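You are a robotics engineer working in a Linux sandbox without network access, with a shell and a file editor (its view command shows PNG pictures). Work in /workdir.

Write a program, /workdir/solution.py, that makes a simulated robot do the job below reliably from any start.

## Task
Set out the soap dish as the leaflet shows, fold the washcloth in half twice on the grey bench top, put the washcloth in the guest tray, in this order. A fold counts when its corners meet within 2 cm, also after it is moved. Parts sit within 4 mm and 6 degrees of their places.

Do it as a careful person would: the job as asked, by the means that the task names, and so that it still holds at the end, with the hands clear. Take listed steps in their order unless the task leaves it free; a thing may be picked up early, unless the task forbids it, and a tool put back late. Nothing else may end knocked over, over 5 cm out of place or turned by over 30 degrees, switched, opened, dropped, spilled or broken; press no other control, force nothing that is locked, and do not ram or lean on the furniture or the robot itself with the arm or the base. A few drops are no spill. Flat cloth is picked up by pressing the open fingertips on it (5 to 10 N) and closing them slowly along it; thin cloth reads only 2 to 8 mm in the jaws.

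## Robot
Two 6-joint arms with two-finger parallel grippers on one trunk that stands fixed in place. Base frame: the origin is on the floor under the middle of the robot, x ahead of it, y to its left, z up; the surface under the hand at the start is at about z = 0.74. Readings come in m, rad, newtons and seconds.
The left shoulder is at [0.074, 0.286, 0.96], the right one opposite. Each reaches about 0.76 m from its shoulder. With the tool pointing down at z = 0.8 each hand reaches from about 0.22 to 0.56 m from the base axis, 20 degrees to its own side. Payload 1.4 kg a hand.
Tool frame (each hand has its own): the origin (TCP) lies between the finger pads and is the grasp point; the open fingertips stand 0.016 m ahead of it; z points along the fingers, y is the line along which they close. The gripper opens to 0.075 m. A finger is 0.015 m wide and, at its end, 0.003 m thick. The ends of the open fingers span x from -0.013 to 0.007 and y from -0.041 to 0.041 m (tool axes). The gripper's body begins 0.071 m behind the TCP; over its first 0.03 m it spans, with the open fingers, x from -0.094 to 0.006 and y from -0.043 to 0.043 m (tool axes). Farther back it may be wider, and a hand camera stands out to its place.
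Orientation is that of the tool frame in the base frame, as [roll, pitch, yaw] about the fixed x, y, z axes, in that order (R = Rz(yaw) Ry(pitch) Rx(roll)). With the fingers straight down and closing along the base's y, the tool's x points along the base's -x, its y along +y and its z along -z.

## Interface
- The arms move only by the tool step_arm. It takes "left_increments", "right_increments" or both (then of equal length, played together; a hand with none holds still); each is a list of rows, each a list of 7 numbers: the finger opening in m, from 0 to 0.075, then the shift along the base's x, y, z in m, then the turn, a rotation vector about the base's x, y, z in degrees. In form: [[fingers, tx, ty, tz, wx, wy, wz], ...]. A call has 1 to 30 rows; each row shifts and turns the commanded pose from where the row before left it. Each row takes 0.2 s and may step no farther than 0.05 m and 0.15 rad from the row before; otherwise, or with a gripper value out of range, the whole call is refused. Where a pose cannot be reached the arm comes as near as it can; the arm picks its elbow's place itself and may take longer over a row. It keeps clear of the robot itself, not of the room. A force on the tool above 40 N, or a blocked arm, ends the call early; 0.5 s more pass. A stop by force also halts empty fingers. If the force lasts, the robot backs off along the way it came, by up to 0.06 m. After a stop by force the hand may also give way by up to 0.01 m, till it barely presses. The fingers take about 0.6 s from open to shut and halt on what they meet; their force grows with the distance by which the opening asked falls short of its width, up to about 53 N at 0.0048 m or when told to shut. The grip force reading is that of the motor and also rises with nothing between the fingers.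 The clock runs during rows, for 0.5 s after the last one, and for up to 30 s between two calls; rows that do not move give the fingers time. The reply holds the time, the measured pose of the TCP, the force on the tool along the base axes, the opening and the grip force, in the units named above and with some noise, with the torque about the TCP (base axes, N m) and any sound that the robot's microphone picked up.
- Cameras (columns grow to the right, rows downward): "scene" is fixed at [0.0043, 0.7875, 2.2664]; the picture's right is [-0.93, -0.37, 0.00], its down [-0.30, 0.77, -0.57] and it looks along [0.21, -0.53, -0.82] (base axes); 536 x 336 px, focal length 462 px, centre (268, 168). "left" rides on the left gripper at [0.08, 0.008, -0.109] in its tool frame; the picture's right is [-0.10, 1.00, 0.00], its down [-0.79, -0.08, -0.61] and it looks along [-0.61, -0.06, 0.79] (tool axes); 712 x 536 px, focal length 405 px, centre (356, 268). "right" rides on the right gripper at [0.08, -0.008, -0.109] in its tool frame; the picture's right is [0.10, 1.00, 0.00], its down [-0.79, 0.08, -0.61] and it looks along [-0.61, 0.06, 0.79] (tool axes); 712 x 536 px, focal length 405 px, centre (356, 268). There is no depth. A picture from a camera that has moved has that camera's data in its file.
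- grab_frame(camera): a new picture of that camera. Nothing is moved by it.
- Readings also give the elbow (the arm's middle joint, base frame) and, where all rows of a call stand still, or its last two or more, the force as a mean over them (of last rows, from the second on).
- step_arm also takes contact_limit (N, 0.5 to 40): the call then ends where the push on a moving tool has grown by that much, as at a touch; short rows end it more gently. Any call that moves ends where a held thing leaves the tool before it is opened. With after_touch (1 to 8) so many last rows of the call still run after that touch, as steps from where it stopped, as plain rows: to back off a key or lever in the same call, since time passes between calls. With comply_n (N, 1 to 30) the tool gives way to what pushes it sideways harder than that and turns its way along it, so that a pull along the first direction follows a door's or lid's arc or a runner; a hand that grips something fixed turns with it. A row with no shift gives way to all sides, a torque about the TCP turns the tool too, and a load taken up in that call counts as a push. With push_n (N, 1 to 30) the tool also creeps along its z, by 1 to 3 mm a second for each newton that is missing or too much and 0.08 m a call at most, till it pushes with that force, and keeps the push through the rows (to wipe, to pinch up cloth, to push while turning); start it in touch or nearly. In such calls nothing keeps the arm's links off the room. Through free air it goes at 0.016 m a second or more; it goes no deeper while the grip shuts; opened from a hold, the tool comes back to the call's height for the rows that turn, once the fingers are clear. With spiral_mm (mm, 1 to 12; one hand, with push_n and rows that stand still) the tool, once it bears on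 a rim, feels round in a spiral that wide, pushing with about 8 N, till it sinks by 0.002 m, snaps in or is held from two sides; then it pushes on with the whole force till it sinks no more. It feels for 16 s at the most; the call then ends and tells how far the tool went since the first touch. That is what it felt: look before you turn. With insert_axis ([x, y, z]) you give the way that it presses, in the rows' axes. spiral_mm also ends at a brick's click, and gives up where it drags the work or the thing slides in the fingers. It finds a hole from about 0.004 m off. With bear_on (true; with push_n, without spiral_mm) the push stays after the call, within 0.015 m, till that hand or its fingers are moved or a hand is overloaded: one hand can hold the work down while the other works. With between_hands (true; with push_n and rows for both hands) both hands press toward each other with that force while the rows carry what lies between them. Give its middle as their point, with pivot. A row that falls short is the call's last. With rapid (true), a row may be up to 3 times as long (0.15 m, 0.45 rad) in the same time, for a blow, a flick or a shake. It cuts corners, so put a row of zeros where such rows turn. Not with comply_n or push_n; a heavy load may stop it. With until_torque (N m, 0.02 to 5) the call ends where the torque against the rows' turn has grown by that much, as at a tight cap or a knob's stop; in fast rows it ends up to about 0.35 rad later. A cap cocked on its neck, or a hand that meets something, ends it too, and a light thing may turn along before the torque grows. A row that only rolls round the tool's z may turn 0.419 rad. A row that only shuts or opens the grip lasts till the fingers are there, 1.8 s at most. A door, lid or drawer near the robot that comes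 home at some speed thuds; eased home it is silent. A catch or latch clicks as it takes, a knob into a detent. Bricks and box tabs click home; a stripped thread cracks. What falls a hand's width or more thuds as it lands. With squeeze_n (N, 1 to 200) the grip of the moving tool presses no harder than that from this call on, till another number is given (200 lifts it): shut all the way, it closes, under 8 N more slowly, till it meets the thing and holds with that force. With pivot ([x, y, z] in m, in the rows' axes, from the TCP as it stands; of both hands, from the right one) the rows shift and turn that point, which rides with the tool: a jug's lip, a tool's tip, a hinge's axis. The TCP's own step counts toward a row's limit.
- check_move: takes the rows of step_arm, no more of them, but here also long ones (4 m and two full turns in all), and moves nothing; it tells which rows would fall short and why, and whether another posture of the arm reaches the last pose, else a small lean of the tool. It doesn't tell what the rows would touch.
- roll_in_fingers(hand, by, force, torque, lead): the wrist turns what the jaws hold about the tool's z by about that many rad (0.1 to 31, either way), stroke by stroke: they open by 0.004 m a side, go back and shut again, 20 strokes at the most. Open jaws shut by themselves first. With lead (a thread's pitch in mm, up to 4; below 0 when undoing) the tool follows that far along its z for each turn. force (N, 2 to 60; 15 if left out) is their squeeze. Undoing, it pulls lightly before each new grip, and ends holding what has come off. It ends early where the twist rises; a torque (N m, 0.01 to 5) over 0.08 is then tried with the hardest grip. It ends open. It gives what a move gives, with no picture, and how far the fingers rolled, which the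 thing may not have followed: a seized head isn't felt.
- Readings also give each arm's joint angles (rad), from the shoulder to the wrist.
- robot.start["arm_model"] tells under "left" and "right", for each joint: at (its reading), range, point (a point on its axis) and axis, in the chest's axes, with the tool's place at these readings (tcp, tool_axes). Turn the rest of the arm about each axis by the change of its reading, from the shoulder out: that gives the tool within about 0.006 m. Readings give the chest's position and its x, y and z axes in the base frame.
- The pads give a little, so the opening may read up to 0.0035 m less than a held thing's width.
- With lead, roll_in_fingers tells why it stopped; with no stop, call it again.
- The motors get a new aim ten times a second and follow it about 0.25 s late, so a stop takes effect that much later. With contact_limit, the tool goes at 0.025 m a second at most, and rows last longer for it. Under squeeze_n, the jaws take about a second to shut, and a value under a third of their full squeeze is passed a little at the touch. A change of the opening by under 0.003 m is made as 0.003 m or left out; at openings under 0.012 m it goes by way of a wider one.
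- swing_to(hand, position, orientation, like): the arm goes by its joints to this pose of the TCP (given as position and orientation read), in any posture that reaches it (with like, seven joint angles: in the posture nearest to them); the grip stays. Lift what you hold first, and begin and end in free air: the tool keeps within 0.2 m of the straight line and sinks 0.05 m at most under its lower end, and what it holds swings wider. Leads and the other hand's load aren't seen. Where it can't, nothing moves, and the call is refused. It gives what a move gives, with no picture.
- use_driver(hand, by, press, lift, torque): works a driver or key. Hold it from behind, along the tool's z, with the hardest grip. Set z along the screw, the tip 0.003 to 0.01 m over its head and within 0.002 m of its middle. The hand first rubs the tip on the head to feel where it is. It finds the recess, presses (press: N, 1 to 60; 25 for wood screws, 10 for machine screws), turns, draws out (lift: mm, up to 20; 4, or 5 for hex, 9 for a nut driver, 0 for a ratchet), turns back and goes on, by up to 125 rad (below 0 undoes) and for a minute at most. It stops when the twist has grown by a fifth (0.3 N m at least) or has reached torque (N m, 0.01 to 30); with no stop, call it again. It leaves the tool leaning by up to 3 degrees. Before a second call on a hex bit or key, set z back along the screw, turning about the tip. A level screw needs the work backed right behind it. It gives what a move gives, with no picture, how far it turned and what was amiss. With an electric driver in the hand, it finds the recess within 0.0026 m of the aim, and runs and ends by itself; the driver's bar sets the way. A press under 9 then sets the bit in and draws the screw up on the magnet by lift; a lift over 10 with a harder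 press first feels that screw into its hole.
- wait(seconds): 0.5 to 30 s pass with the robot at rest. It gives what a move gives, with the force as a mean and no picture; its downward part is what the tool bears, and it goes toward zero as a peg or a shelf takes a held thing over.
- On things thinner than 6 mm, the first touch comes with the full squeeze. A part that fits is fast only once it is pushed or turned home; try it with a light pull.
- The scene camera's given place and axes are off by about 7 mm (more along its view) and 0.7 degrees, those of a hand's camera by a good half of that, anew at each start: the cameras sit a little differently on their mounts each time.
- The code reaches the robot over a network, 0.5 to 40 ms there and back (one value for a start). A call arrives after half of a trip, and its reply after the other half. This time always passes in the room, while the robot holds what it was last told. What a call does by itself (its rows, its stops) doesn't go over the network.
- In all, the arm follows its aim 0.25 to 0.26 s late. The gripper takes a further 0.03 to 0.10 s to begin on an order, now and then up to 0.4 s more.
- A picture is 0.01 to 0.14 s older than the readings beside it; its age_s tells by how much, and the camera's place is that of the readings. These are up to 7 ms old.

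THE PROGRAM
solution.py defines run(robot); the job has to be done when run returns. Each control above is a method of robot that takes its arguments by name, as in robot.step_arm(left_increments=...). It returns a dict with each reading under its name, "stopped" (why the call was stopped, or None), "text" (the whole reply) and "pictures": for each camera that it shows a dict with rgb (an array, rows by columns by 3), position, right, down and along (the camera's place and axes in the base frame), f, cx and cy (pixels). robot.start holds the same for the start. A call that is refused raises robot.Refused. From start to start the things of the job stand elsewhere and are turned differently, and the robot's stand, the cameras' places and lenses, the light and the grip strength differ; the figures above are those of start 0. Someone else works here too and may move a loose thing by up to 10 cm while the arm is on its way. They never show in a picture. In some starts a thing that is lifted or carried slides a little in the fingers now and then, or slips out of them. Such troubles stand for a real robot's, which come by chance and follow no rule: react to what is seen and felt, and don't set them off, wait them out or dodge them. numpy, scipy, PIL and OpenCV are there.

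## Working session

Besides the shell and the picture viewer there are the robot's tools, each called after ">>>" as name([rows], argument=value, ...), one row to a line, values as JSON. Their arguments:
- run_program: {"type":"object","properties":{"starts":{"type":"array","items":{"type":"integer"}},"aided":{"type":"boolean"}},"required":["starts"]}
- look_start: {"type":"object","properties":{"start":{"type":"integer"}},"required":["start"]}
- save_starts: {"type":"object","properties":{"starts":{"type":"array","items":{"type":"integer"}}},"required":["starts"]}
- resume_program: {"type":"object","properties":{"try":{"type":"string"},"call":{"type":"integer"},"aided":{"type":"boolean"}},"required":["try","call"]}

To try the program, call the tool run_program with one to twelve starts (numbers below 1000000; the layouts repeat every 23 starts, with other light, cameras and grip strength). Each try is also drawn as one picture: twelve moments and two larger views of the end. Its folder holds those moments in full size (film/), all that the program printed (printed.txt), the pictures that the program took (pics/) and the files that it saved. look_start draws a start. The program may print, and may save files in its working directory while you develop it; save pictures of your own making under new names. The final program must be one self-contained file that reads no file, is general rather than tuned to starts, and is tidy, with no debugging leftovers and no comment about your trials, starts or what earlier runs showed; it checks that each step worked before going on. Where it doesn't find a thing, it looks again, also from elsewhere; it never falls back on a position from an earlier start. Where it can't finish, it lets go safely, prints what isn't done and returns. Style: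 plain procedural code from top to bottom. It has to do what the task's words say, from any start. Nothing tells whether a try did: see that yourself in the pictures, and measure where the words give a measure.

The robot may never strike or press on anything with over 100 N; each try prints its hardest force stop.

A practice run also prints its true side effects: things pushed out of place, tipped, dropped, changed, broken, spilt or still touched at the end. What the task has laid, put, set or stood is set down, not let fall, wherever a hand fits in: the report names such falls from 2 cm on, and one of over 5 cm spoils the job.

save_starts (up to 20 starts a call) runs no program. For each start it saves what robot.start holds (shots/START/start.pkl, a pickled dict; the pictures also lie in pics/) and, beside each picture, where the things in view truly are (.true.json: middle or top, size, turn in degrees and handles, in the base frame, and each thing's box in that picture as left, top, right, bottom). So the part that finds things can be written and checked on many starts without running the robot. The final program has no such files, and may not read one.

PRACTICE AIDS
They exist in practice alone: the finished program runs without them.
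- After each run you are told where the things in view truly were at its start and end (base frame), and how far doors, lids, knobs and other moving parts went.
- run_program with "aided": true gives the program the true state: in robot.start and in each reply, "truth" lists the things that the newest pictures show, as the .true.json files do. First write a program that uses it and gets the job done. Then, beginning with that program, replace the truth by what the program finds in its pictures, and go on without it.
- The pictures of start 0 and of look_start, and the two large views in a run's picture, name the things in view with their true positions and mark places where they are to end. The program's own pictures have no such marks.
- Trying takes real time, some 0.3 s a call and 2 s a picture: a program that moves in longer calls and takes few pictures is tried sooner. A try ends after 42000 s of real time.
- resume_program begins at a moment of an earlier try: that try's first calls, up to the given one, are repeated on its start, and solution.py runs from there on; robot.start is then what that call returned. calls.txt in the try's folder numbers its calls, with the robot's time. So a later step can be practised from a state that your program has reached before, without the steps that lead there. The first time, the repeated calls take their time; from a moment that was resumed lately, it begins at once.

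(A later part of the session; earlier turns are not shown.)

```bash
cd /workdir && wc -l src/*.py dev/*.py && cat src/10_arm.py
```

```text
   389 src/10_arm.py
   456 src/20_see.py
   179 src/30_survey.py
   361 src/40_parts.py
   349 src/50_cloth.py
     9 dev/build.py
    11 dev/c1.py
    18 dev/c2.py
    19 dev/c3.py
    16 dev/c4.py
    26 dev/c5.py
    15 dev/cal1.py
    22 dev/cal2.py
    35 dev/cal3.py
    18 dev/cal4.py
    53 dev/cal5.py
    70 dev/cl.py
    67 dev/ctl.py
    20 dev/e1.py
    16 dev/e2.py
    17 dev/e3.py
    29 dev/e4.py
    61 dev/e5.py
    74 dev/e6.py
    22 dev/e7.py
    67 dev/exp_head.py
    56 dev/fake.py
    36 dev/fing.py
    80 dev/hooks.py
     7 dev/hv.py
    42 dev/kin.py
    44 dev/lib.py
    17 dev/mont.py
    11 dev/pick.py
    25 dev/t1.py
    15 dev/t10.py
    25 dev/t11.py
    27 dev/t12.py
    22 dev/t13.py
    41 dev/t2.py
    16 dev/t3.py
    31 dev/t4.py
    14 dev/t5.py
    13 dev/t6.py
    19 dev/t7.py
    14 dev/t8.py
     7 dev/t9.py
    84 dev/vis.py
    83 dev/x7.py
  3148 total
"""Sets out the soap dish, folds the washcloth in half twice and lays it in the guest tray.

The arms' readings are some degrees off, so both arms are first calibrated on pictures of the
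tray. Every thing is then measured again from close by before it is taken or set down, and each
step is checked in a new picture. Lengths are in m, angles in rad, places in the base frame.
"""
import cv2
import numpy as np
from scipy import ndimage
from scipy.optimize import least_squares
from scipy.spatial.transform import Rotation

HANDS = ("left", "right")
OTHER = {"left": "right", "right": "left"}
BENCH_Z = 0.74
UP = np.array([0.0, 0.0, 1.0])
DEG = np.pi / 180

ROBOT = {}    # the link to the robot and its last reply
ARM = {}      # by hand: model, calibration and state of the command
THINGS = {}   # by name: where the thing was last measured
MARKS = {}    # by name: the things that haven't been moved since, as landmarks
SIGHTS = []   # measurements of landmarks, for the calibration
BENCH = {}    # the bench top's front and left edges


# ------------------------------------------------------------------ geometry

def turn(vector):
    return cv2.Rodrigues(np.asarray(vector, float))[0]


def turn_of(matrix):
    return Rotation.from_matrix(matrix).as_rotvec()


def yaw_matrix(yaw):
    return turn([0, 0, yaw])


def yaw_of(matrix):
    return np.arctan2(matrix[1, 0], matrix[0, 0])


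def wrap(angle, period=2 * np.pi):
    return (angle + period / 2) % period - period / 2


def unit(vector):
    return vector / (np.linalg.norm(vector, axis=-1, keepdims=True) + 1e-12)


def heading(yaw):
    return np.array([np.cos(yaw), np.sin(yaw), 0.0])


def compose(a, b):
    """Poses are pairs of a position and a rotation matrix."""
    return a[0] + a[1] @ b[0], a[1] @ b[1]


def inverse(a):
    return -a[1].T @ a[0], a[1].T


def flat_pose(x, y, z, yaw):
    return np.array([x, y, z], float), yaw_matrix(yaw)


def apart(a, b, lever=0.06):
    """The distance of two poses, with their turn counted at this lever."""
    return np.linalg.norm(np.r_[a[0] - b[0], lever * turn_of(a[1] @ b[1].T)])


def raised(pose, height):
    return pose[0] + height * UP, pose[1]


# ------------------------------------------------------------------ the arms

JOINTS = [0, 1, 3, 4, 5, 6]
UPRIGHT = np.array([0, 0, 1, 1, 1, 0]) * np.pi / 2
DOWN = np.diag([-1.0, 1.0, -1.0])
TIP = np.array([-0.001, 0.0, 0.016])   # between the fingertips, in the tool frame
OPEN = 0.075
FRICTION = np.array([0.0055, 0.021, 0.016, 0.010, 0.009, 0.010])   # how far a joint trails
STIFFNESS = np.array([80.0, 80.0, 80.0, 10.0, 10.0, 10.0])         # of the joints, in N m/rad

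# Spread of an arm's errors: joint zeros, shift and tilt of its base, shift and turn of its hand, sag.
ERROR_SPREAD = np.r_[np.array([1, 1.5, 1.5, 3, 3, 3]) * DEG, [0.008] * 3, [0.6 * DEG] * 2,
                     [0.003] * 3, [1.5 * DEG] * 3, [0.02] * 2]


def tool_axes(yaw, lean=0.0, side=0.0):
    """Fingers down and closing across the heading yaw; lean tips them towards that heading."""
    return yaw_matrix(yaw) @ turn([side, 0, 0]) @ turn([0, -lean, 0]) @ DOWN


def chain(hand, q):
    """The model's TCP pose at these joint angles, with a point and the axis of each joint."""
    arm = ARM[hand]
    pose, points, axes = (np.zeros(3), np.eye(3)), [], []
    for point, axis, angle in zip(arm["point"], arm["axis"], q - arm["at"]):
        points.append(pose[0] + pose[1] @ point)
        axes.append(pose[1] @ axis)
        step = turn(axis * angle)
        pose = compose(pose, (point - step @ point, step))
    return compose(pose, arm["tcp"]), np.array(points), np.array(axes)


def model_joints(hand, positions, axes):
    """Joint angles that give these TCP poses in the model; a stretched arm where too far."""
    tcp, points, joint_axes = ARM[hand]["upright"]
    wrist = np.array([points[3, 0], points[3, 1], points[4, 2]])
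    fore = points[3] - points[2]
    upper, lower = np.linalg.norm(points[2] - points[1]), np.linalg.norm(fore)
    w = positions + axes @ (DOWN.T @ (wrist - tcp[0])) - np.r_[points[0, :2], points[1, 2]]
    swing = np.arctan2(w[:, 1], w[:, 0])
    local = Rotation.from_rotvec(np.outer(-swing, UP)).as_matrix() @ axes @ DOWN.T
    pitch = np.arctan2(local[:, 0, 2], local[:, 2, 2])
    tilt = -np.arcsin(np.clip(local[:, 1, 2], -1, 1))
    roll = np.arctan2(local[:, 1, 0], local[:, 1, 1])
    drop = points[3, 2] - wrist[2]
    out = np.hypot(w[:, 0], w[:, 1]) - (points[1, 0] - points[0, 0]) + drop * np.sin(pitch)
    high = w[:, 2] + drop * np.cos(pitch)
    bend = np.arccos(np.clip((out ** 2 + high ** 2 - upper ** 2 - lower ** 2) / (2 * upper * lower), -1, 1))
    shoulder = np.arctan2(out, high) - np.arctan2(lower * np.sin(bend), upper + lower * np.cos(bend))
    elbow = bend - np.arctan2(fore[0], fore[2])
    return UPRIGHT + np.c_[swing * np.sign(joint_axes[0, 2]), shoulder, elbow, pitch - shoulder - elbow,
                           tilt * np.sign(joint_axes[4, 0]), roll * np.sign(joint_axes[5, 2])]


def sag_levers(q):
    """Rough level distance of the wrist from the shoulder and from the elbow."""
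    fore = 0.25 * np.sin(q[..., 1] + q[..., 2] - 0.24)
    return np.stack([0.26 * np.sin(q[..., 1]) + fore - 0.35, fore - 0.2], -1)


def error_frames(hand):
    error, shoulder = ARM[hand]["error"], ARM[hand]["upright"][1][1]
    tilt = turn([error[9], error[10], 0])
    return (shoulder - tilt @ shoulder + error[6:9], tilt), (TIP + error[11:14], turn(error[14:17]))


def tip_pose(hand, q, with_twists=False):
    """Calibrated pose of the fingertips; on request also its twist for each of the arm's errors."""
    error, levers = ARM[hand]["error"], sag_levers(q)
    base, mount = error_frames(hand)
    tcp, points, axes = chain(hand, q + error[:6] + np.r_[0, error[17:] * levers, 0, 0, 0])
    pose = compose(compose(base, tcp), mount)
    if not with_twists:
        return pose
    joints = np.c_[np.cross(axes, pose[0] - base[0] - points @ base[1].T), axes]
    level, none = np.eye(3)[:2], np.zeros((3, 3))
    return pose, np.r_[joints, np.c_[np.eye(3), none], np.c_[np.cross(level, pose[0] - points[1]), level],
                       np.c_[pose[1].T, none], np.c_[none, pose[1].T], joints[1:3] * levers[:, None]].T


def joints_for(hand, poses):
    """Joint readings that put the fingertips at these poses, and how much room the joints have left."""
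    error = ARM[hand]["error"]
    base, mount = (inverse(frame) for frame in error_frames(hand))
    positions, axes = np.array([p[0] for p in poses]), np.array([p[1] for p in poses])
    q = model_joints(hand, (positions + axes @ mount[0]) @ base[1].T + base[0], base[1] @ axes @ mount[1])
    q -= error[:6]
    q[:, 1:3] -= error[17:] * sag_levers(q)
    low, high = ARM[hand]["range"].T
    return np.clip(q, low, high), np.minimum(q - low, high - q).min(1)


def in_reach(hand, poses, room=0.03):
    return joints_for(hand, poses)[1].min() > room


def hand_pose(hand):
    return tip_pose(hand, ARM[hand]["q"])


def read_tcp(reply, hand):
    return (np.array(reply[hand + "_position"]),
            Rotation.from_euler("xyz", reply[hand + "_orientation"]).as_matrix())


def take_reading(reply):
    ROBOT["reply"] = reply
    for hand in HANDS:
        arm, (position, axes) = ARM[hand], read_tcp(reply, hand)
        q = model_joints(hand, position[None], axes[None])[0]
        arm.update(lead=arm["lead"] + arm.get("q", q) - q, q=q, width=reply[hand + "_grip_width"])


def camera_pose(picture):
    axes = np.array([picture["right"], picture["down"], picture["along"]], float).T
    return np.array(picture["position"], float), Rotation.from_matrix(axes).as_matrix()


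def set_up(robot):
    ROBOT["link"] = robot
    for store in (THINGS, MARKS, SIGHTS, BENCH):
        store.clear()
    start = robot.start
    chest = np.array(start["chest position"])
    for hand in HANDS:
        model = start["arm_model"][hand]
        limits = np.array(model["range"])[JOINTS] + np.outer(FRICTION + 0.012, [1, -1])
        limits[2, 0] = 0.55   # the elbow stays a little bent
        tips = compose(read_tcp(start, hand), (TIP, np.eye(3)))
        ARM[hand] = {
            "at": np.array(model["at"])[JOINTS], "range": limits,
            "point": np.array(model["point"])[JOINTS] + chest, "axis": unit(np.array(model["axis"])[JOINTS]),
            "tcp": (np.array(model["tcp"]) + chest, Rotation.from_matrix(np.array(model["tool_axes"]).T).as_matrix()),
            "camera": compose(inverse(tips), camera_pose(start["pictures"][hand])),
            "error": np.zeros(len(ERROR_SPREAD)), "grip": OPEN}
        forget_lead(hand)
        ARM[hand]["upright"] = chain(hand, UPRIGHT)
    take_reading(start)


# ------------------------------------------------------------------ moving

def forget_lead(hand):
    """After a stop the command stands about at the reading, until the joints show how they trail it."""
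    ARM[hand].update(lead=np.zeros(6), bias=np.zeros(6), unsure=np.ones(6, bool))


def send(rows, **options):
    """Plays rows for one or both hands and tells whether they ran in full."""
    count = len(next(iter(rows.values())))
    for first in range(0, count, 30):
        lists = {hand + "_increments": np.asarray(part[first:first + 30], float).tolist()
                 for hand, part in rows.items()}
        reply = ROBOT["link"].step_arm(**lists, **options)
        take_reading(reply)
        if reply["stopped"] or "out of reach" in reply["text"]:
            for hand in rows:
                forget_lead(hand)
            return False
    return True


def still_rows(openings):
    return [[opening, 0, 0, 0, 0, 0, 0] for opening in openings]


def rows_along(hand, commands):
    """Rows that take the hand's command through these joint angles."""
    arm = ARM[hand]
    poses = [chain(hand, q)[0] for q in [arm["q"] + arm["lead"], *commands]]
    return np.array([np.r_[arm["grip"], b[0] - a[0], turn_of(b[1] @ a[1].T) / DEG] for a, b in zip(poses, poses[1:])])


def send_commands(commands, rest=1, **options):
    rows = {hand: rows_along(hand, path) for hand, path in commands.items()}
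    sizes = np.max([np.maximum(np.linalg.norm(r[:, 1:4], axis=1) / 0.049, np.linalg.norm(r[:, 4:], axis=1) / 8.4)
                    for r in rows.values()], axis=0)
    pieces = sizes.astype(int) + 1
    for hand, part in rows.items():
        part[:, 1:] /= pieces[:, None]
        rows[hand] = list(np.repeat(part, pieces, axis=0)) + still_rows([ARM[hand]["grip"]] * rest)
    if not send(rows, **options):
        return False
    for hand, path in commands.items():
        ARM[hand]["lead"] = path[-1] - ARM[hand]["q"]
    return True


def follow(paths, touching=False, push=0.0, rest=1, **options):
    """Takes the joints along these paths. Each command leads its joint by what friction holds back,
    and by as much more as presses the fingertips down with the force push."""
    commands, ways, biases, before = {}, {}, {}, {hand: ARM[hand]["q"] for hand in paths}
    for hand, path in paths.items():
        aim, lead, way = ARM[hand]["q"], ARM[hand]["lead"] - ARM[hand]["bias"], np.zeros(6)
        biases[hand] = -push * tip_pose(hand, path[-1], True)[1][2, :6] / STIFFNESS
        commands[hand] = []
        for q in path:
            moves = abs(q - aim) > 0.0015
            way = np.where(moves, np.sign(q - aim), way)
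            if len(path) == 1:
                pulling = (way * lead > 0.7 * FRICTION) & (way * lead < 1.5 * FRICTION)
                lead = np.where(moves & ~pulling, 0.85 * way * FRICTION, lead)
            else:
                lead = np.where(moves, way * FRICTION, lead)
            aim = np.where(moves, q, aim)
            commands[hand].append(aim + lead + biases[hand])
        ways[hand] = way
    if not send_commands(commands, rest, **options):
        return False
    for hand in paths:
        arm = ARM[hand]
        arm["bias"] = biases[hand]
        if not touching and not push:
            slid = (ways[hand] != 0) & (abs(arm["q"] - before[hand]) > 0.004)
            arm["lead"] += slid * np.where(arm["unsure"], 1.0, 0.2) * (ways[hand] * FRICTION - arm["lead"])
            arm["unsure"] &= ~slid
    return True


def eased(count):
    """Fractions of a move that starts briskly and ends gently."""
    share = np.arange(1, count + 1) / count
    return np.sin(share * np.pi / 2) if count > 2 else share


def between(a, b, share):
    return a[0] + share * (b[0] - a[0]), turn(share * turn_of(b[1] @ a[1].T)) @ a[1]


def move(targets, step=0.025, within=None, **options):
    """Moves the fingertips in straight lines; with within, goes on until they are that near."""
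    starts = {hand: hand_pose(hand) for hand in targets}
    count = 1 + int(max(max(np.linalg.norm(pose[0] - starts[hand][0]) / step,
                            np.linalg.norm(turn_of(pose[1] @ starts[hand][1].T)) / 0.1)
                        for hand, pose in targets.items()))
    done = follow({hand: joints_for(hand, [between(starts[hand], pose, s) for s in eased(count)])[0]
                   for hand, pose in targets.items()}, **options)
    for _ in range(4 if within else 0):
        off = {hand: joints_for(hand, [pose])[0] for hand, pose in targets.items() if miss(hand, pose) > within}
        if not off:
            break
        done = follow(off, **options)
    return done


def miss(hand, pose):
    return apart(hand_pose(hand), pose)


def nudge(hand, point, shift, yaw=0.0):
    """Shifts a point that rides with the hand by a little, and turns it, with the wrist, which sticks least."""
    pose, twists = tip_pose(hand, ARM[hand]["q"], True)
    speeds = twists[:3, 3:6] + np.cross(twists[3:, 3:6].T, point - pose[0]).T
    change = np.linalg.solve(np.r_[speeds[:2], twists[5:, 3:6]], np.r_[shift[:2], yaw])
    return follow({hand: [np.clip(ARM[hand]["q"] + np.r_[0, 0, 0, change], *ARM[hand]["range"].T)]})


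def press(hands, force):
    """Lowers the fingertips onto what is just beneath them, and presses with this force."""
    for _ in range(5):
        before = {hand: hand_pose(hand) for hand in hands}
        follow({hand: joints_for(hand, [raised(before[hand], -0.001)])[0] for hand in hands}, push=force, rest=0)
        if all(before[hand][0][2] - hand_pose(hand)[0][2] < 0.0015 for hand in hands):
            break


def travel(hand, pose, height=0.0):
    """Goes to a pose by the joints; on the way the fingertips keep above height and both ends."""
    for _ in range(3):
        now, width = hand_pose(hand), ARM[hand]["width"]
        far = np.linalg.norm((pose[0] - now[0])[:2]) > 0.03 or np.linalg.norm(turn_of(pose[1] @ now[1].T)) > 0.4
        floor = max(min(now[0][2], pose[0][2]), height if far else 0.0)
        stops = [ARM[hand]["q"]] + [lifted_joints(hand, end, floor) for end in (now, pose)]
        stops.append(joints_for(hand, [pose])[0][0])
        path = []
        for leg, (a, b) in enumerate(zip(stops, stops[1:])):
            size = np.max(abs(b - a) / [0.08, 0.08, 0.1, 0.12, 0.12, 0.13])
            for share in eased(int(size * 1.3) + 2) if size > 0.02 else ():
                q = a + share * (b - a)
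                path.append(lifted_joints(hand, tip_pose(hand, q), floor) if leg == 1 else q)
        if not path or follow({hand: path}, rest=2):
            return True
        if ARM[hand]["grip"] == 0 and ARM[hand]["width"] < 0.7 * width:
            break   # what it held is gone
    return False


def lifted_joints(hand, pose, floor=0.0):
    """Joint angles for this pose, raised to floor if lower; the tool tips outwards to spare the arm."""
    position = np.r_[pose[0][:2], max(pose[0][2], floor)]
    outwards = unit(np.cross(position - ARM[hand]["point"][0], UP))
    tips = np.arange(0, 1.2, 0.01)
    q, room = joints_for(hand, [(position, turn(outwards * tip) @ pose[1]) for tip in tips])
    return q[np.argmin(tips + 20 * np.maximum(-room, 0) + np.maximum(0.85 - q[:, 2], 0))]


def set_grip(hand, opening, rows=4, **options):
    ARM[hand]["grip"] = opening
    return any(send({hand: still_rows([opening] * rows)}, **options) for _ in range(3))


def back_off(hand, height=0.05):
    move({hand: tip_pose(hand, lifted_joints(hand, raised(hand_pose(hand), height)))}, 0.012)


def park(hand):
    """Takes the arm out to its own side, clear of the other one."""
    yaw = (0.35 if hand == "left" else -0.35)
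    pose = np.r_[ARM[hand]["point"][0][:2], 0.98] + 0.22 * heading(yaw), tool_axes(yaw, 5 * DEG)
    if np.linalg.norm(hand_pose(hand)[0] - pose[0]) > 0.04:
        travel(hand, pose, 0.87)
```

```bash
cd /workdir && cat src/40_parts.py
```

```text
# ------------------------------------------------------------------ choosing how to take a part

LEANS = np.arange(-20, 36, 5) * DEG
SIDES = (0, -3, 3, -6, 6)   # sideways tilts that a grip may have, in degrees
GRIP_HEIGHT = {"dish": 0.007, "rest": 0.011, "soap": 0.009}   # of the fingertips above a part's foot
SEAT = {"dish": TRAY_FLOOR, "rest": TRAY_FLOOR + 0.004, "soap": TRAY_FLOOR + 0.026}   # its foot in the tray
RIM = {"dish": DECK, "rest": TRAY_FLOOR + 0.018, "soap": TRAY_FLOOR + 0.026}          # what it has to clear


def grip_on(name, lean, flip=0.0, side=0.0, height=0.0):
    """The fingertips' pose in a part's own frame."""
    return (max(height, GRIP_HEIGHT[name]) + 0.007 * abs(np.sin(lean))) * UP, tool_axes(flip, lean, side)


def grip_costs(hand, name, poses, sides=(0,)):
    """For each pose of a part and each lean: the cost of the best grip in reach, and its flip and side tilt."""
    choices = np.array([(flip, side * DEG) for flip in (0, np.pi) for side in sides])
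    grips = [grip_on(name, lean, *choice) for lean in LEANS for choice in choices]
    tips = [compose(pose, grip) for pose in poses for grip in grips]
    room = np.minimum(joints_for(hand, tips)[1], joints_for(hand, [raised(tip, 0.035) for tip in tips])[1])
    room = room.reshape(len(poses), len(LEANS), len(choices))
    costs = (abs(choices[:, 1]) / (2 * DEG) + ((LEANS[:, None] - 5 * DEG) / (22 * DEG)) ** 2
             + np.where(room > 0.015, 0.1 / (abs(room) + 0.05), np.inf))
    return costs.min(2), choices[costs.argmin(2)]


def clearance(without):
    """For each cell of the grid, how far it is to the bench's edges and to all things but this one."""
    free = ~BENCH["taken"] & (bench_margin(GRID) > -0.015)
    for name, (position, axes) in THINGS.items():
        if name != without:
            free &= (abs((GRID - position[:2]) @ axes[:2, :2]) > SHAPES[name]["size"][:2] / 2).any(2)
    return ndimage.distance_transform_edt(free) * CELL


def seat_of(name, tray):
    return compose(tray, flat_pose(0, POCKET_Y, SEAT[name], 0))


def at_seat(name):
    return np.linalg.norm(THINGS[name][0] - seat_of(name, THINGS["tray"])[0]) < 0.02


def plan_carry(name):
    """The hand and lean for a part, and the free spot to take it to first if it can't go to the tray at once."""
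    take = {hand: grip_costs(hand, name, [THINGS[name]], SIDES)[0][0] for hand in HANDS}
    put = grip_costs("right", name, [seat_of(name, THINGS["tray"])], SIDES + (-9, 9))[0][0]
    plans = [((take["right"] + put).min(), "right", LEANS[(take["right"] + put).argmin()], None)]
    free = clearance(name)[::10, ::10]
    cells = GRID[::10, ::10]
    near = (free > 0.055) & (cells[..., 0] < 0.58) & (cells[..., 1] > THINGS["tray"][0][1])
    near &= np.linalg.norm(cells - ARM["right"]["point"][0][:2], axis=2) < 0.62
    spots = [flat_pose(*cell, BENCH_Z, yaw) for cell in cells[near] for yaw in np.arange(0, np.pi, 15 * DEG)]
    if spots and plans[0][0] > 5 and not at_seat(name):
        there = {hand: grip_costs(hand, name, spots)[0] for hand in HANDS}
        onwards = (there["right"] + put).min(1) + np.repeat(0.1 / np.minimum(free[near], 0.08), 12)
        for hand in HANDS:
            costs = take[hand] + there[hand] + onwards[:, None]
            spot, lean = np.unravel_index(costs.argmin(), costs.shape)
            plans.append((costs.min() + 2, hand, LEANS[lean], spots[spot]))
    cost, *plan = min(plans, key=lambda plan: plan[0])
    dbg("plan", name, [(round(float(p[0]), 1), p[1], round(p[2] / DEG), p[3] and ps(p[3])) for p in plans])
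    return plan if np.isfinite(cost) else None


# ------------------------------------------------------------------ moving a part

def holds(hand, name):
    return abs(ARM[hand]["width"] - SHAPES[name]["size"][1] + 0.001) < 0.006


def take_part(hand, name, lean):
    """Grips a part and lifts it a little. Gives its pose in the hand, or None."""
    pose, again = THINGS[name], at_seat(name)
    flip, side = grip_costs(hand, name, [pose], SIDES + (-9, 9))[1][0, abs(LEANS - lean).argmin()]
    height = RIM[name] + 0.003 + BENCH_Z - pose[0][2] if again else 0.0
    grip = grip_on(name, lean, flip, side, height)
    park(OTHER[hand])
    ARM[hand]["grip"] = OPEN if again else min(OPEN, SHAPES[name]["size"][1] + 0.02)
    travel(hand, raised(compose(pose, grip), 0.045), 0.85)
    for above in (0.022, 0.0):
        found = measure(still_look(hand), name, pose, 0.02)
        if found and apart(found["pose"], pose) < 0.025:
            pose = levelled(found["pose"], found["pose"][0][2])
        elif not again:
            return back_off(hand)
        dbg("take", name, ps(pose), "hand", ps(hand_pose(hand)))
        move({hand: raised(compose(pose, grip), above)}, 0.008, 0.0015)
    MARKS.pop(name, None)
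    dbg("grip at", (hand_pose(hand)[0] - compose(pose, grip)[0]) * 1000, miss(hand, compose(pose, grip)))
    set_grip(hand, 0.0, 8, squeeze_n=25)
    dbg("width", ARM[hand]["width"])
    if not holds(hand, name):
        return let_go(hand)
    held = compose(inverse(hand_pose(hand)), pose)
    move({hand: raised(hand_pose(hand), 0.03)}, 0.01)
    upright = inverse(grip_on(name, lean, flip))
    return part_in_hand(still_look(hand), name, (held[0] * [1, 0, 1], upright[1])) or let_go(hand)


def part_in_hand(view, name, held, thorough=True):
    """Measures anew how a part lies in the hand; None if it is gone."""
    spread = np.r_[0.005, 0.003, 0.003, 1.5 * DEG, 5 * DEG, 2 * DEG]
    if not holds(view["camera"], name):
        return None
    for shift, pitch in ((0, 0), (-0.01, 0), (0.01, 0), (0, -0.2), (0, 0.2))[:5 if thorough else 1]:
        start = compose(compose(view["hand"], held), (shift * X, turn(pitch * Y)))
        found = fit(view, name, start, spread, 0.005)
        dbg("held", name, found and (round(float(found["share"]), 2), found["count"], compose(inverse(compose(view["hand"], held)), found["pose"])[0] * 1000, turn_of((view["hand"][1] @ held[1]).T @ found["pose"][1]) / DEG))
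        if found and found["share"] > 0.5:
            return compose(inverse(view["hand"]), found["pose"])
    return held


def let_go(hand):
    set_grip(hand, OPEN, 4)
    back_off(hand)


def hand_for(hand, goal, held):
    """The fingertips' pose that puts the held part at the goal, tipped sideways if it is out of reach otherwise."""
    for side in (0, -2, 2, -4, 4, -6, 6, -9, 9):
        tipped = goal[0] + 0.029 * abs(side) * DEG * UP, goal[1] @ turn(side * DEG * X)
        pose = compose(tipped, inverse(held))
        if in_reach(hand, [pose, raised(pose, 0.02)], 0.005):
            return pose
    return None


def carry(hand, held, goal, height):
    """Takes the held part to this height over the goal, turned the way that is in reach. Gives that goal."""
    def ease(end):
        pose = compose(end, inverse(held))
        facing = abs(wrap(yaw_of(pose[1]) + np.pi - bearing(hand, end[0]))) < 2.1
        return joints_for(hand, [pose])[1][0] + (hand_for(hand, end, held) is not None) + facing

    goal = max(goal, compose(goal, flat_pose(0, 0, 0, np.pi)), key=ease)
    travel(hand, raised(hand_for(hand, goal, held) or compose(goal, inverse(held)), height), 0.84)
    return goal


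def set_on_bench(hand, name, held, spot):
    """Sets the held part down at a spot, or beside it if something has come to lie there."""
    for _ in range(4):
        spot = carry(hand, held, spot, 0.025)
        held = part_in_hand(still_look(hand), name, held)
        if not held:
            break
        THINGS[name] = spot
        move({hand: raised(compose(spot, inverse(held)), -0.005)}, 0.005, touching=True)
        dbg("set on bench", compose(hand_pose(hand), held)[0][2] - BENCH_Z)
        if compose(hand_pose(hand), held)[0][2] < BENCH_Z + 0.008:
            break
        BENCH["taken"] |= np.linalg.norm(GRID - spot[0][:2], axis=2) < 0.04
        cells = GRID[clearance(name) > 0.055]
        spot = np.r_[min(cells, key=lambda cell: np.linalg.norm(cell - spot[0][:2] + [0.02, 0])), BENCH_Z], spot[1]
    let_go(hand)
    return bool(held)


def draw_nearer(name):
    """Slides a part that is out of reach towards the nearest arm, with the fingertips pressed on its top."""
    hand, (position, axes) = nearest_hand(THINGS[name][0]), THINGS[name]
    yaw, size = bearing(hand, position), SHAPES[name]["size"]
    spot = position - 0.25 * size[0] * axes[:, 0] * (axes[:, 0] @ heading(yaw))
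    spot[2] += 0.004 if name == "dish" else size[2]
    lean = next((lean for lean in np.arange(15, 45, 3) * DEG
                 if in_reach(hand, [(spot + 0.03 * UP, tool_axes(yaw, lean))], 0.15)), 45 * DEG)
    park(OTHER[hand])
    pose = spot + 0.007 * np.sin(lean) * UP, tool_axes(yaw, lean)
    ARM[hand]["grip"] = OPEN
    travel(hand, raised(pose, 0.045), 0.85)
    found = measure(still_look(hand), name, THINGS[name], 0.02)
    if not found:
        return back_off(hand)
    pose = pose[0] + found["pose"][0] - position, pose[1]
    set_grip(hand, 0.016, 4)
    move({hand: raised(pose, 0.008)}, 0.01, 0.002)
    move({hand: pose}, 0.005, touching=True)
    press([hand], 5)
    free = clearance(name)

    def room(way):
        cells = ((position - np.outer([0.04, 0.08], heading(way)))[:, :2] - GRID[0, 0]) // CELL
        return min(*free[tuple(cells.astype(int).T)], 0.045) - 0.015 * abs(way - yaw)

    way = max(yaw + np.arange(-50, 51, 10) * DEG, key=room)
    dbg("draw", name, hand, lean / DEG, (way - yaw) / DEG, ps(hand_pose(hand)), pose[0])
    move({hand: (hand_pose(hand)[0] - 0.07 * heading(way), pose[1])}, 0.005, push=5)
    dbg("drawn", ps(hand_pose(hand)))
    move({hand: (hand_pose(hand)[0] - 0.02 * pose[1][:, 2] + 0.04 * UP, pose[1])}, 0.01)
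    set_grip(hand, OPEN, 3)
    MARKS.pop(name, None)
    THINGS[name] = position - 0.06 * heading(way), axes


# ------------------------------------------------------------------ seating a part

SUNK = {"dish": 0.0045, "rest": 0.008, "soap": 0.004}   # a held part that is no higher over its seat is in it


def around(name, tray):
    """The tray and the parts that come before this one, in their places."""
    return {"tray": tray} | {part: seat_of(part, tray) for part in PARTS[:PARTS.index(name)]}


def tray_in_view(view, name, part, tray, first):
    """The tray's pose as a picture of a part at its seat shows it; once the dish is in, it is the measure."""
    others = around(name, tray) | {name: part}
    spread = np.r_[0.003, 0.003, 0.002, 0.5 * DEG, 0.5 * DEG, 0.7 * DEG] * (2.0 if first else 0.5)
    seen = None
    if first or name == "dish":
        found = fit(view, "tray", tray, spread, 0.01 if first else 0.0025, without(others, "tray"))
        dbg("tray in view", found and (round(float(found["share"]), 2), found["count"], compose(inverse(tray), found["pose"])[0] * 1000, turn_of(tray[1].T @ found["pose"][1]) / DEG))
        if found and found["share"] > 0.45 and found["count"] > 40:
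            seen = tray = found["pose"]
    if name != "dish":
        others = without(around(name, tray), "dish") | {name: part}
        found = fit(view, "dish", seat_of("dish", tray), spread, 0.007 if first else 0.003, others)
        dbg("dish in view", found and (round(float(found["share"]), 2), found["count"], compose(inverse(seat_of("dish", tray)), found["pose"])[0] * 1000, turn_of(tray[1].T @ found["pose"][1]) / DEG))
        if found and found["share"] > 0.6 and found["count"] > 22:
            seen = compose(found["pose"], inverse(flat_pose(0, POCKET_Y, SEAT["dish"], 0)))
    return seen


def without(things, name):
    return {other: pose for other, pose in things.items() if other != name}


def look_at_seat(hand, name, job, first=False):
    """Measures the held part and its seat in one picture, and notes in job how they lie to each other."""
    view = still_look(hand)
    job["held"] = part_in_hand(view, name, job["held"], first)
    if not job["held"]:
        return False
    part = compose(view["hand"], job["held"])
    seen = tray_in_view(view, name, part, job["tray"], first)
    job["tray"] = seen or job["tray"]
    goal = turned_like(seat_of(name, job["tray"]), part)
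    shift, yaw = goal[0] - part[0], wrap(yaw_of(goal[1]) - yaw_of(part[1]))
    job.update(goal=goal, part=part, shift=shift, yaw=yaw, above=-shift[2], astray=np.linalg.norm([*shift[:2], 0.04 * yaw]))
    dbg("off", name, compose(inverse(goal), part)[0] * 1000, turn_of(goal[1].T @ part[1]) / DEG)
    return bool(seen) or not first


def hover(hand, name, job, height):
    pose = hand_for(hand, job["goal"], job["held"]) or compose(job["goal"], inverse(job["held"]))
    move({hand: raised(pose, RIM[name] - SEAT[name] + height)}, 0.008, 0.0012)
    return look_at_seat(hand, name, job)


def line_up_and_lower(hand, name, job):
    """One attempt to bring the held part from over its seat into it; False if the part is lost."""
    if not hover(hand, name, job, 0.004):
        return False
    for _ in range(4):
        if job["astray"] < 0.0009:
            break
        if job["astray"] > 0.005:
            hover(hand, name, job, 0.004)
        else:
            nudge(hand, job["part"][0], job["shift"], job["yaw"])
            look_at_seat(hand, name, job)
        if not job["held"]:
            return False
    depth = job["above"] - (0.001 if name == "rest" else -0.001)
    move({hand: raised(hand_pose(hand), -depth)}, 0.003, touching=True)
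    dbg("lowered")
    if look_at_seat(hand, name, job) and job["above"] > SUNK[name] and name != "soap":
        send({hand: still_rows([0.0] * 5)}, push_n=8, spiral_mm=4, insert_axis=[0, 0, -1])
        dbg("spiral", ROBOT["reply"]["stopped"], [l[:300] for l in ROBOT["reply"]["text"].split("\n") if not l.startswith(("left_", "right_", "chest", "time_s", "right joints"))])
        forget_lead(hand)
        look_at_seat(hand, name, job)
    return bool(job["held"])


def set_in_tray(hand, name, held):
    """Takes the held part to its seat, lines it up in pictures that show both, lowers it and lets go."""
    job = {"held": held}
    for last in (False, True):
        job["tray"] = THINGS["tray"]
        carry(hand, job["held"], seat_of(name, job["tray"]), RIM[name] - SEAT[name] + 0.035)
        if look_at_seat(hand, name, job, True) or not job["held"] or last:
            break
        back_off(hand)
        find_tray_with(OTHER[hand])
    if job["held"] and hover(hand, name, job, 0.014):
        for _ in range(4):
            if not line_up_and_lower(hand, name, job):
                break
            if job["above"] < SUNK[name] and (name == "dish" or job["astray"] < 0.0018):
                break
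    let_go(hand)
    if job["held"]:
        THINGS[name] = job["goal"]
        note_tray(job["tray"])
    return bool(job["held"])


def note_tray(pose):
    """The tray slides easily; once it has, it is a new landmark."""
    if apart(pose, THINGS["tray"], 0.1) > 0.005:
        MARKS.pop("tray", None)
        THINGS["tray"] = levelled(pose, BENCH_Z)


def find_tray_with(hand):
    """Looks for the tray near its last place, with the hand that holds nothing."""
    guess = THINGS["tray"]
    for distance in (0.42, 0.36):
        found = measure(go_look(hand, guess[0], distance, lean=-20 * DEG, floor=0.88), "tray", guess, 0.14)
        if found:
            guess = found["pose"]
    note_tray(guess)
    park(hand)


def is_seated(name):
    """Looks whether a part sits in its place, from a second side if in doubt."""
    for swing in (0, 40 * DEG, -40 * DEG):
        goal = seat_of(name, THINGS["tray"])
        view = go_look("right", goal[0], 0.2, swing, -20 * DEG, above=10 * DEG, floor=0.83)
        tray = view and tray_in_view(view, name, goal, THINGS["tray"], True)
        if not tray:
            continue
        goal = seat_of(name, tray)
        loose = 1.0 if name == "dish" else 0.12
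        found = fit(view, name, goal, np.r_[0.004, 0.004, 0.004 * loose, 4 * DEG * loose, 4 * DEG * loose, 4 * DEG],
                    0.007, around(name, tray))
        if not found:
            continue
        shift, axes = compose(inverse(goal), found["pose"])
        dbg("seated", name, found["share"], found["count"], shift * 1000, turn_of(axes) / DEG)
        share, distance = {"dish": (0.7, 0.005), "rest": (0.16, 0.006), "soap": (0.35, 0.003)}[name]
        if (found["share"] > share and np.linalg.norm(shift) < distance
                and np.linalg.norm(turn_of(axes)[:2]) < 2.2 * DEG and abs(yaw_of(axes)) < 4 * DEG):
            return True
    return False


def set_out(name):
    """Brings a part to its place in the tray, by way of a nearer spot if need be."""
    for _ in range(9):
        plan = plan_carry(name)
        if plan:
            hand, lean, spot = plan
            held = take_part(hand, name, lean)
            if held and spot:
                if set_on_bench(hand, name, held, spot):
                    continue
            elif held and set_in_tray(hand, name, held):
                if is_seated(name):
                    return True
                continue
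        else:
            draw_nearer(name)
        if not find(name):
            break
    return False
```

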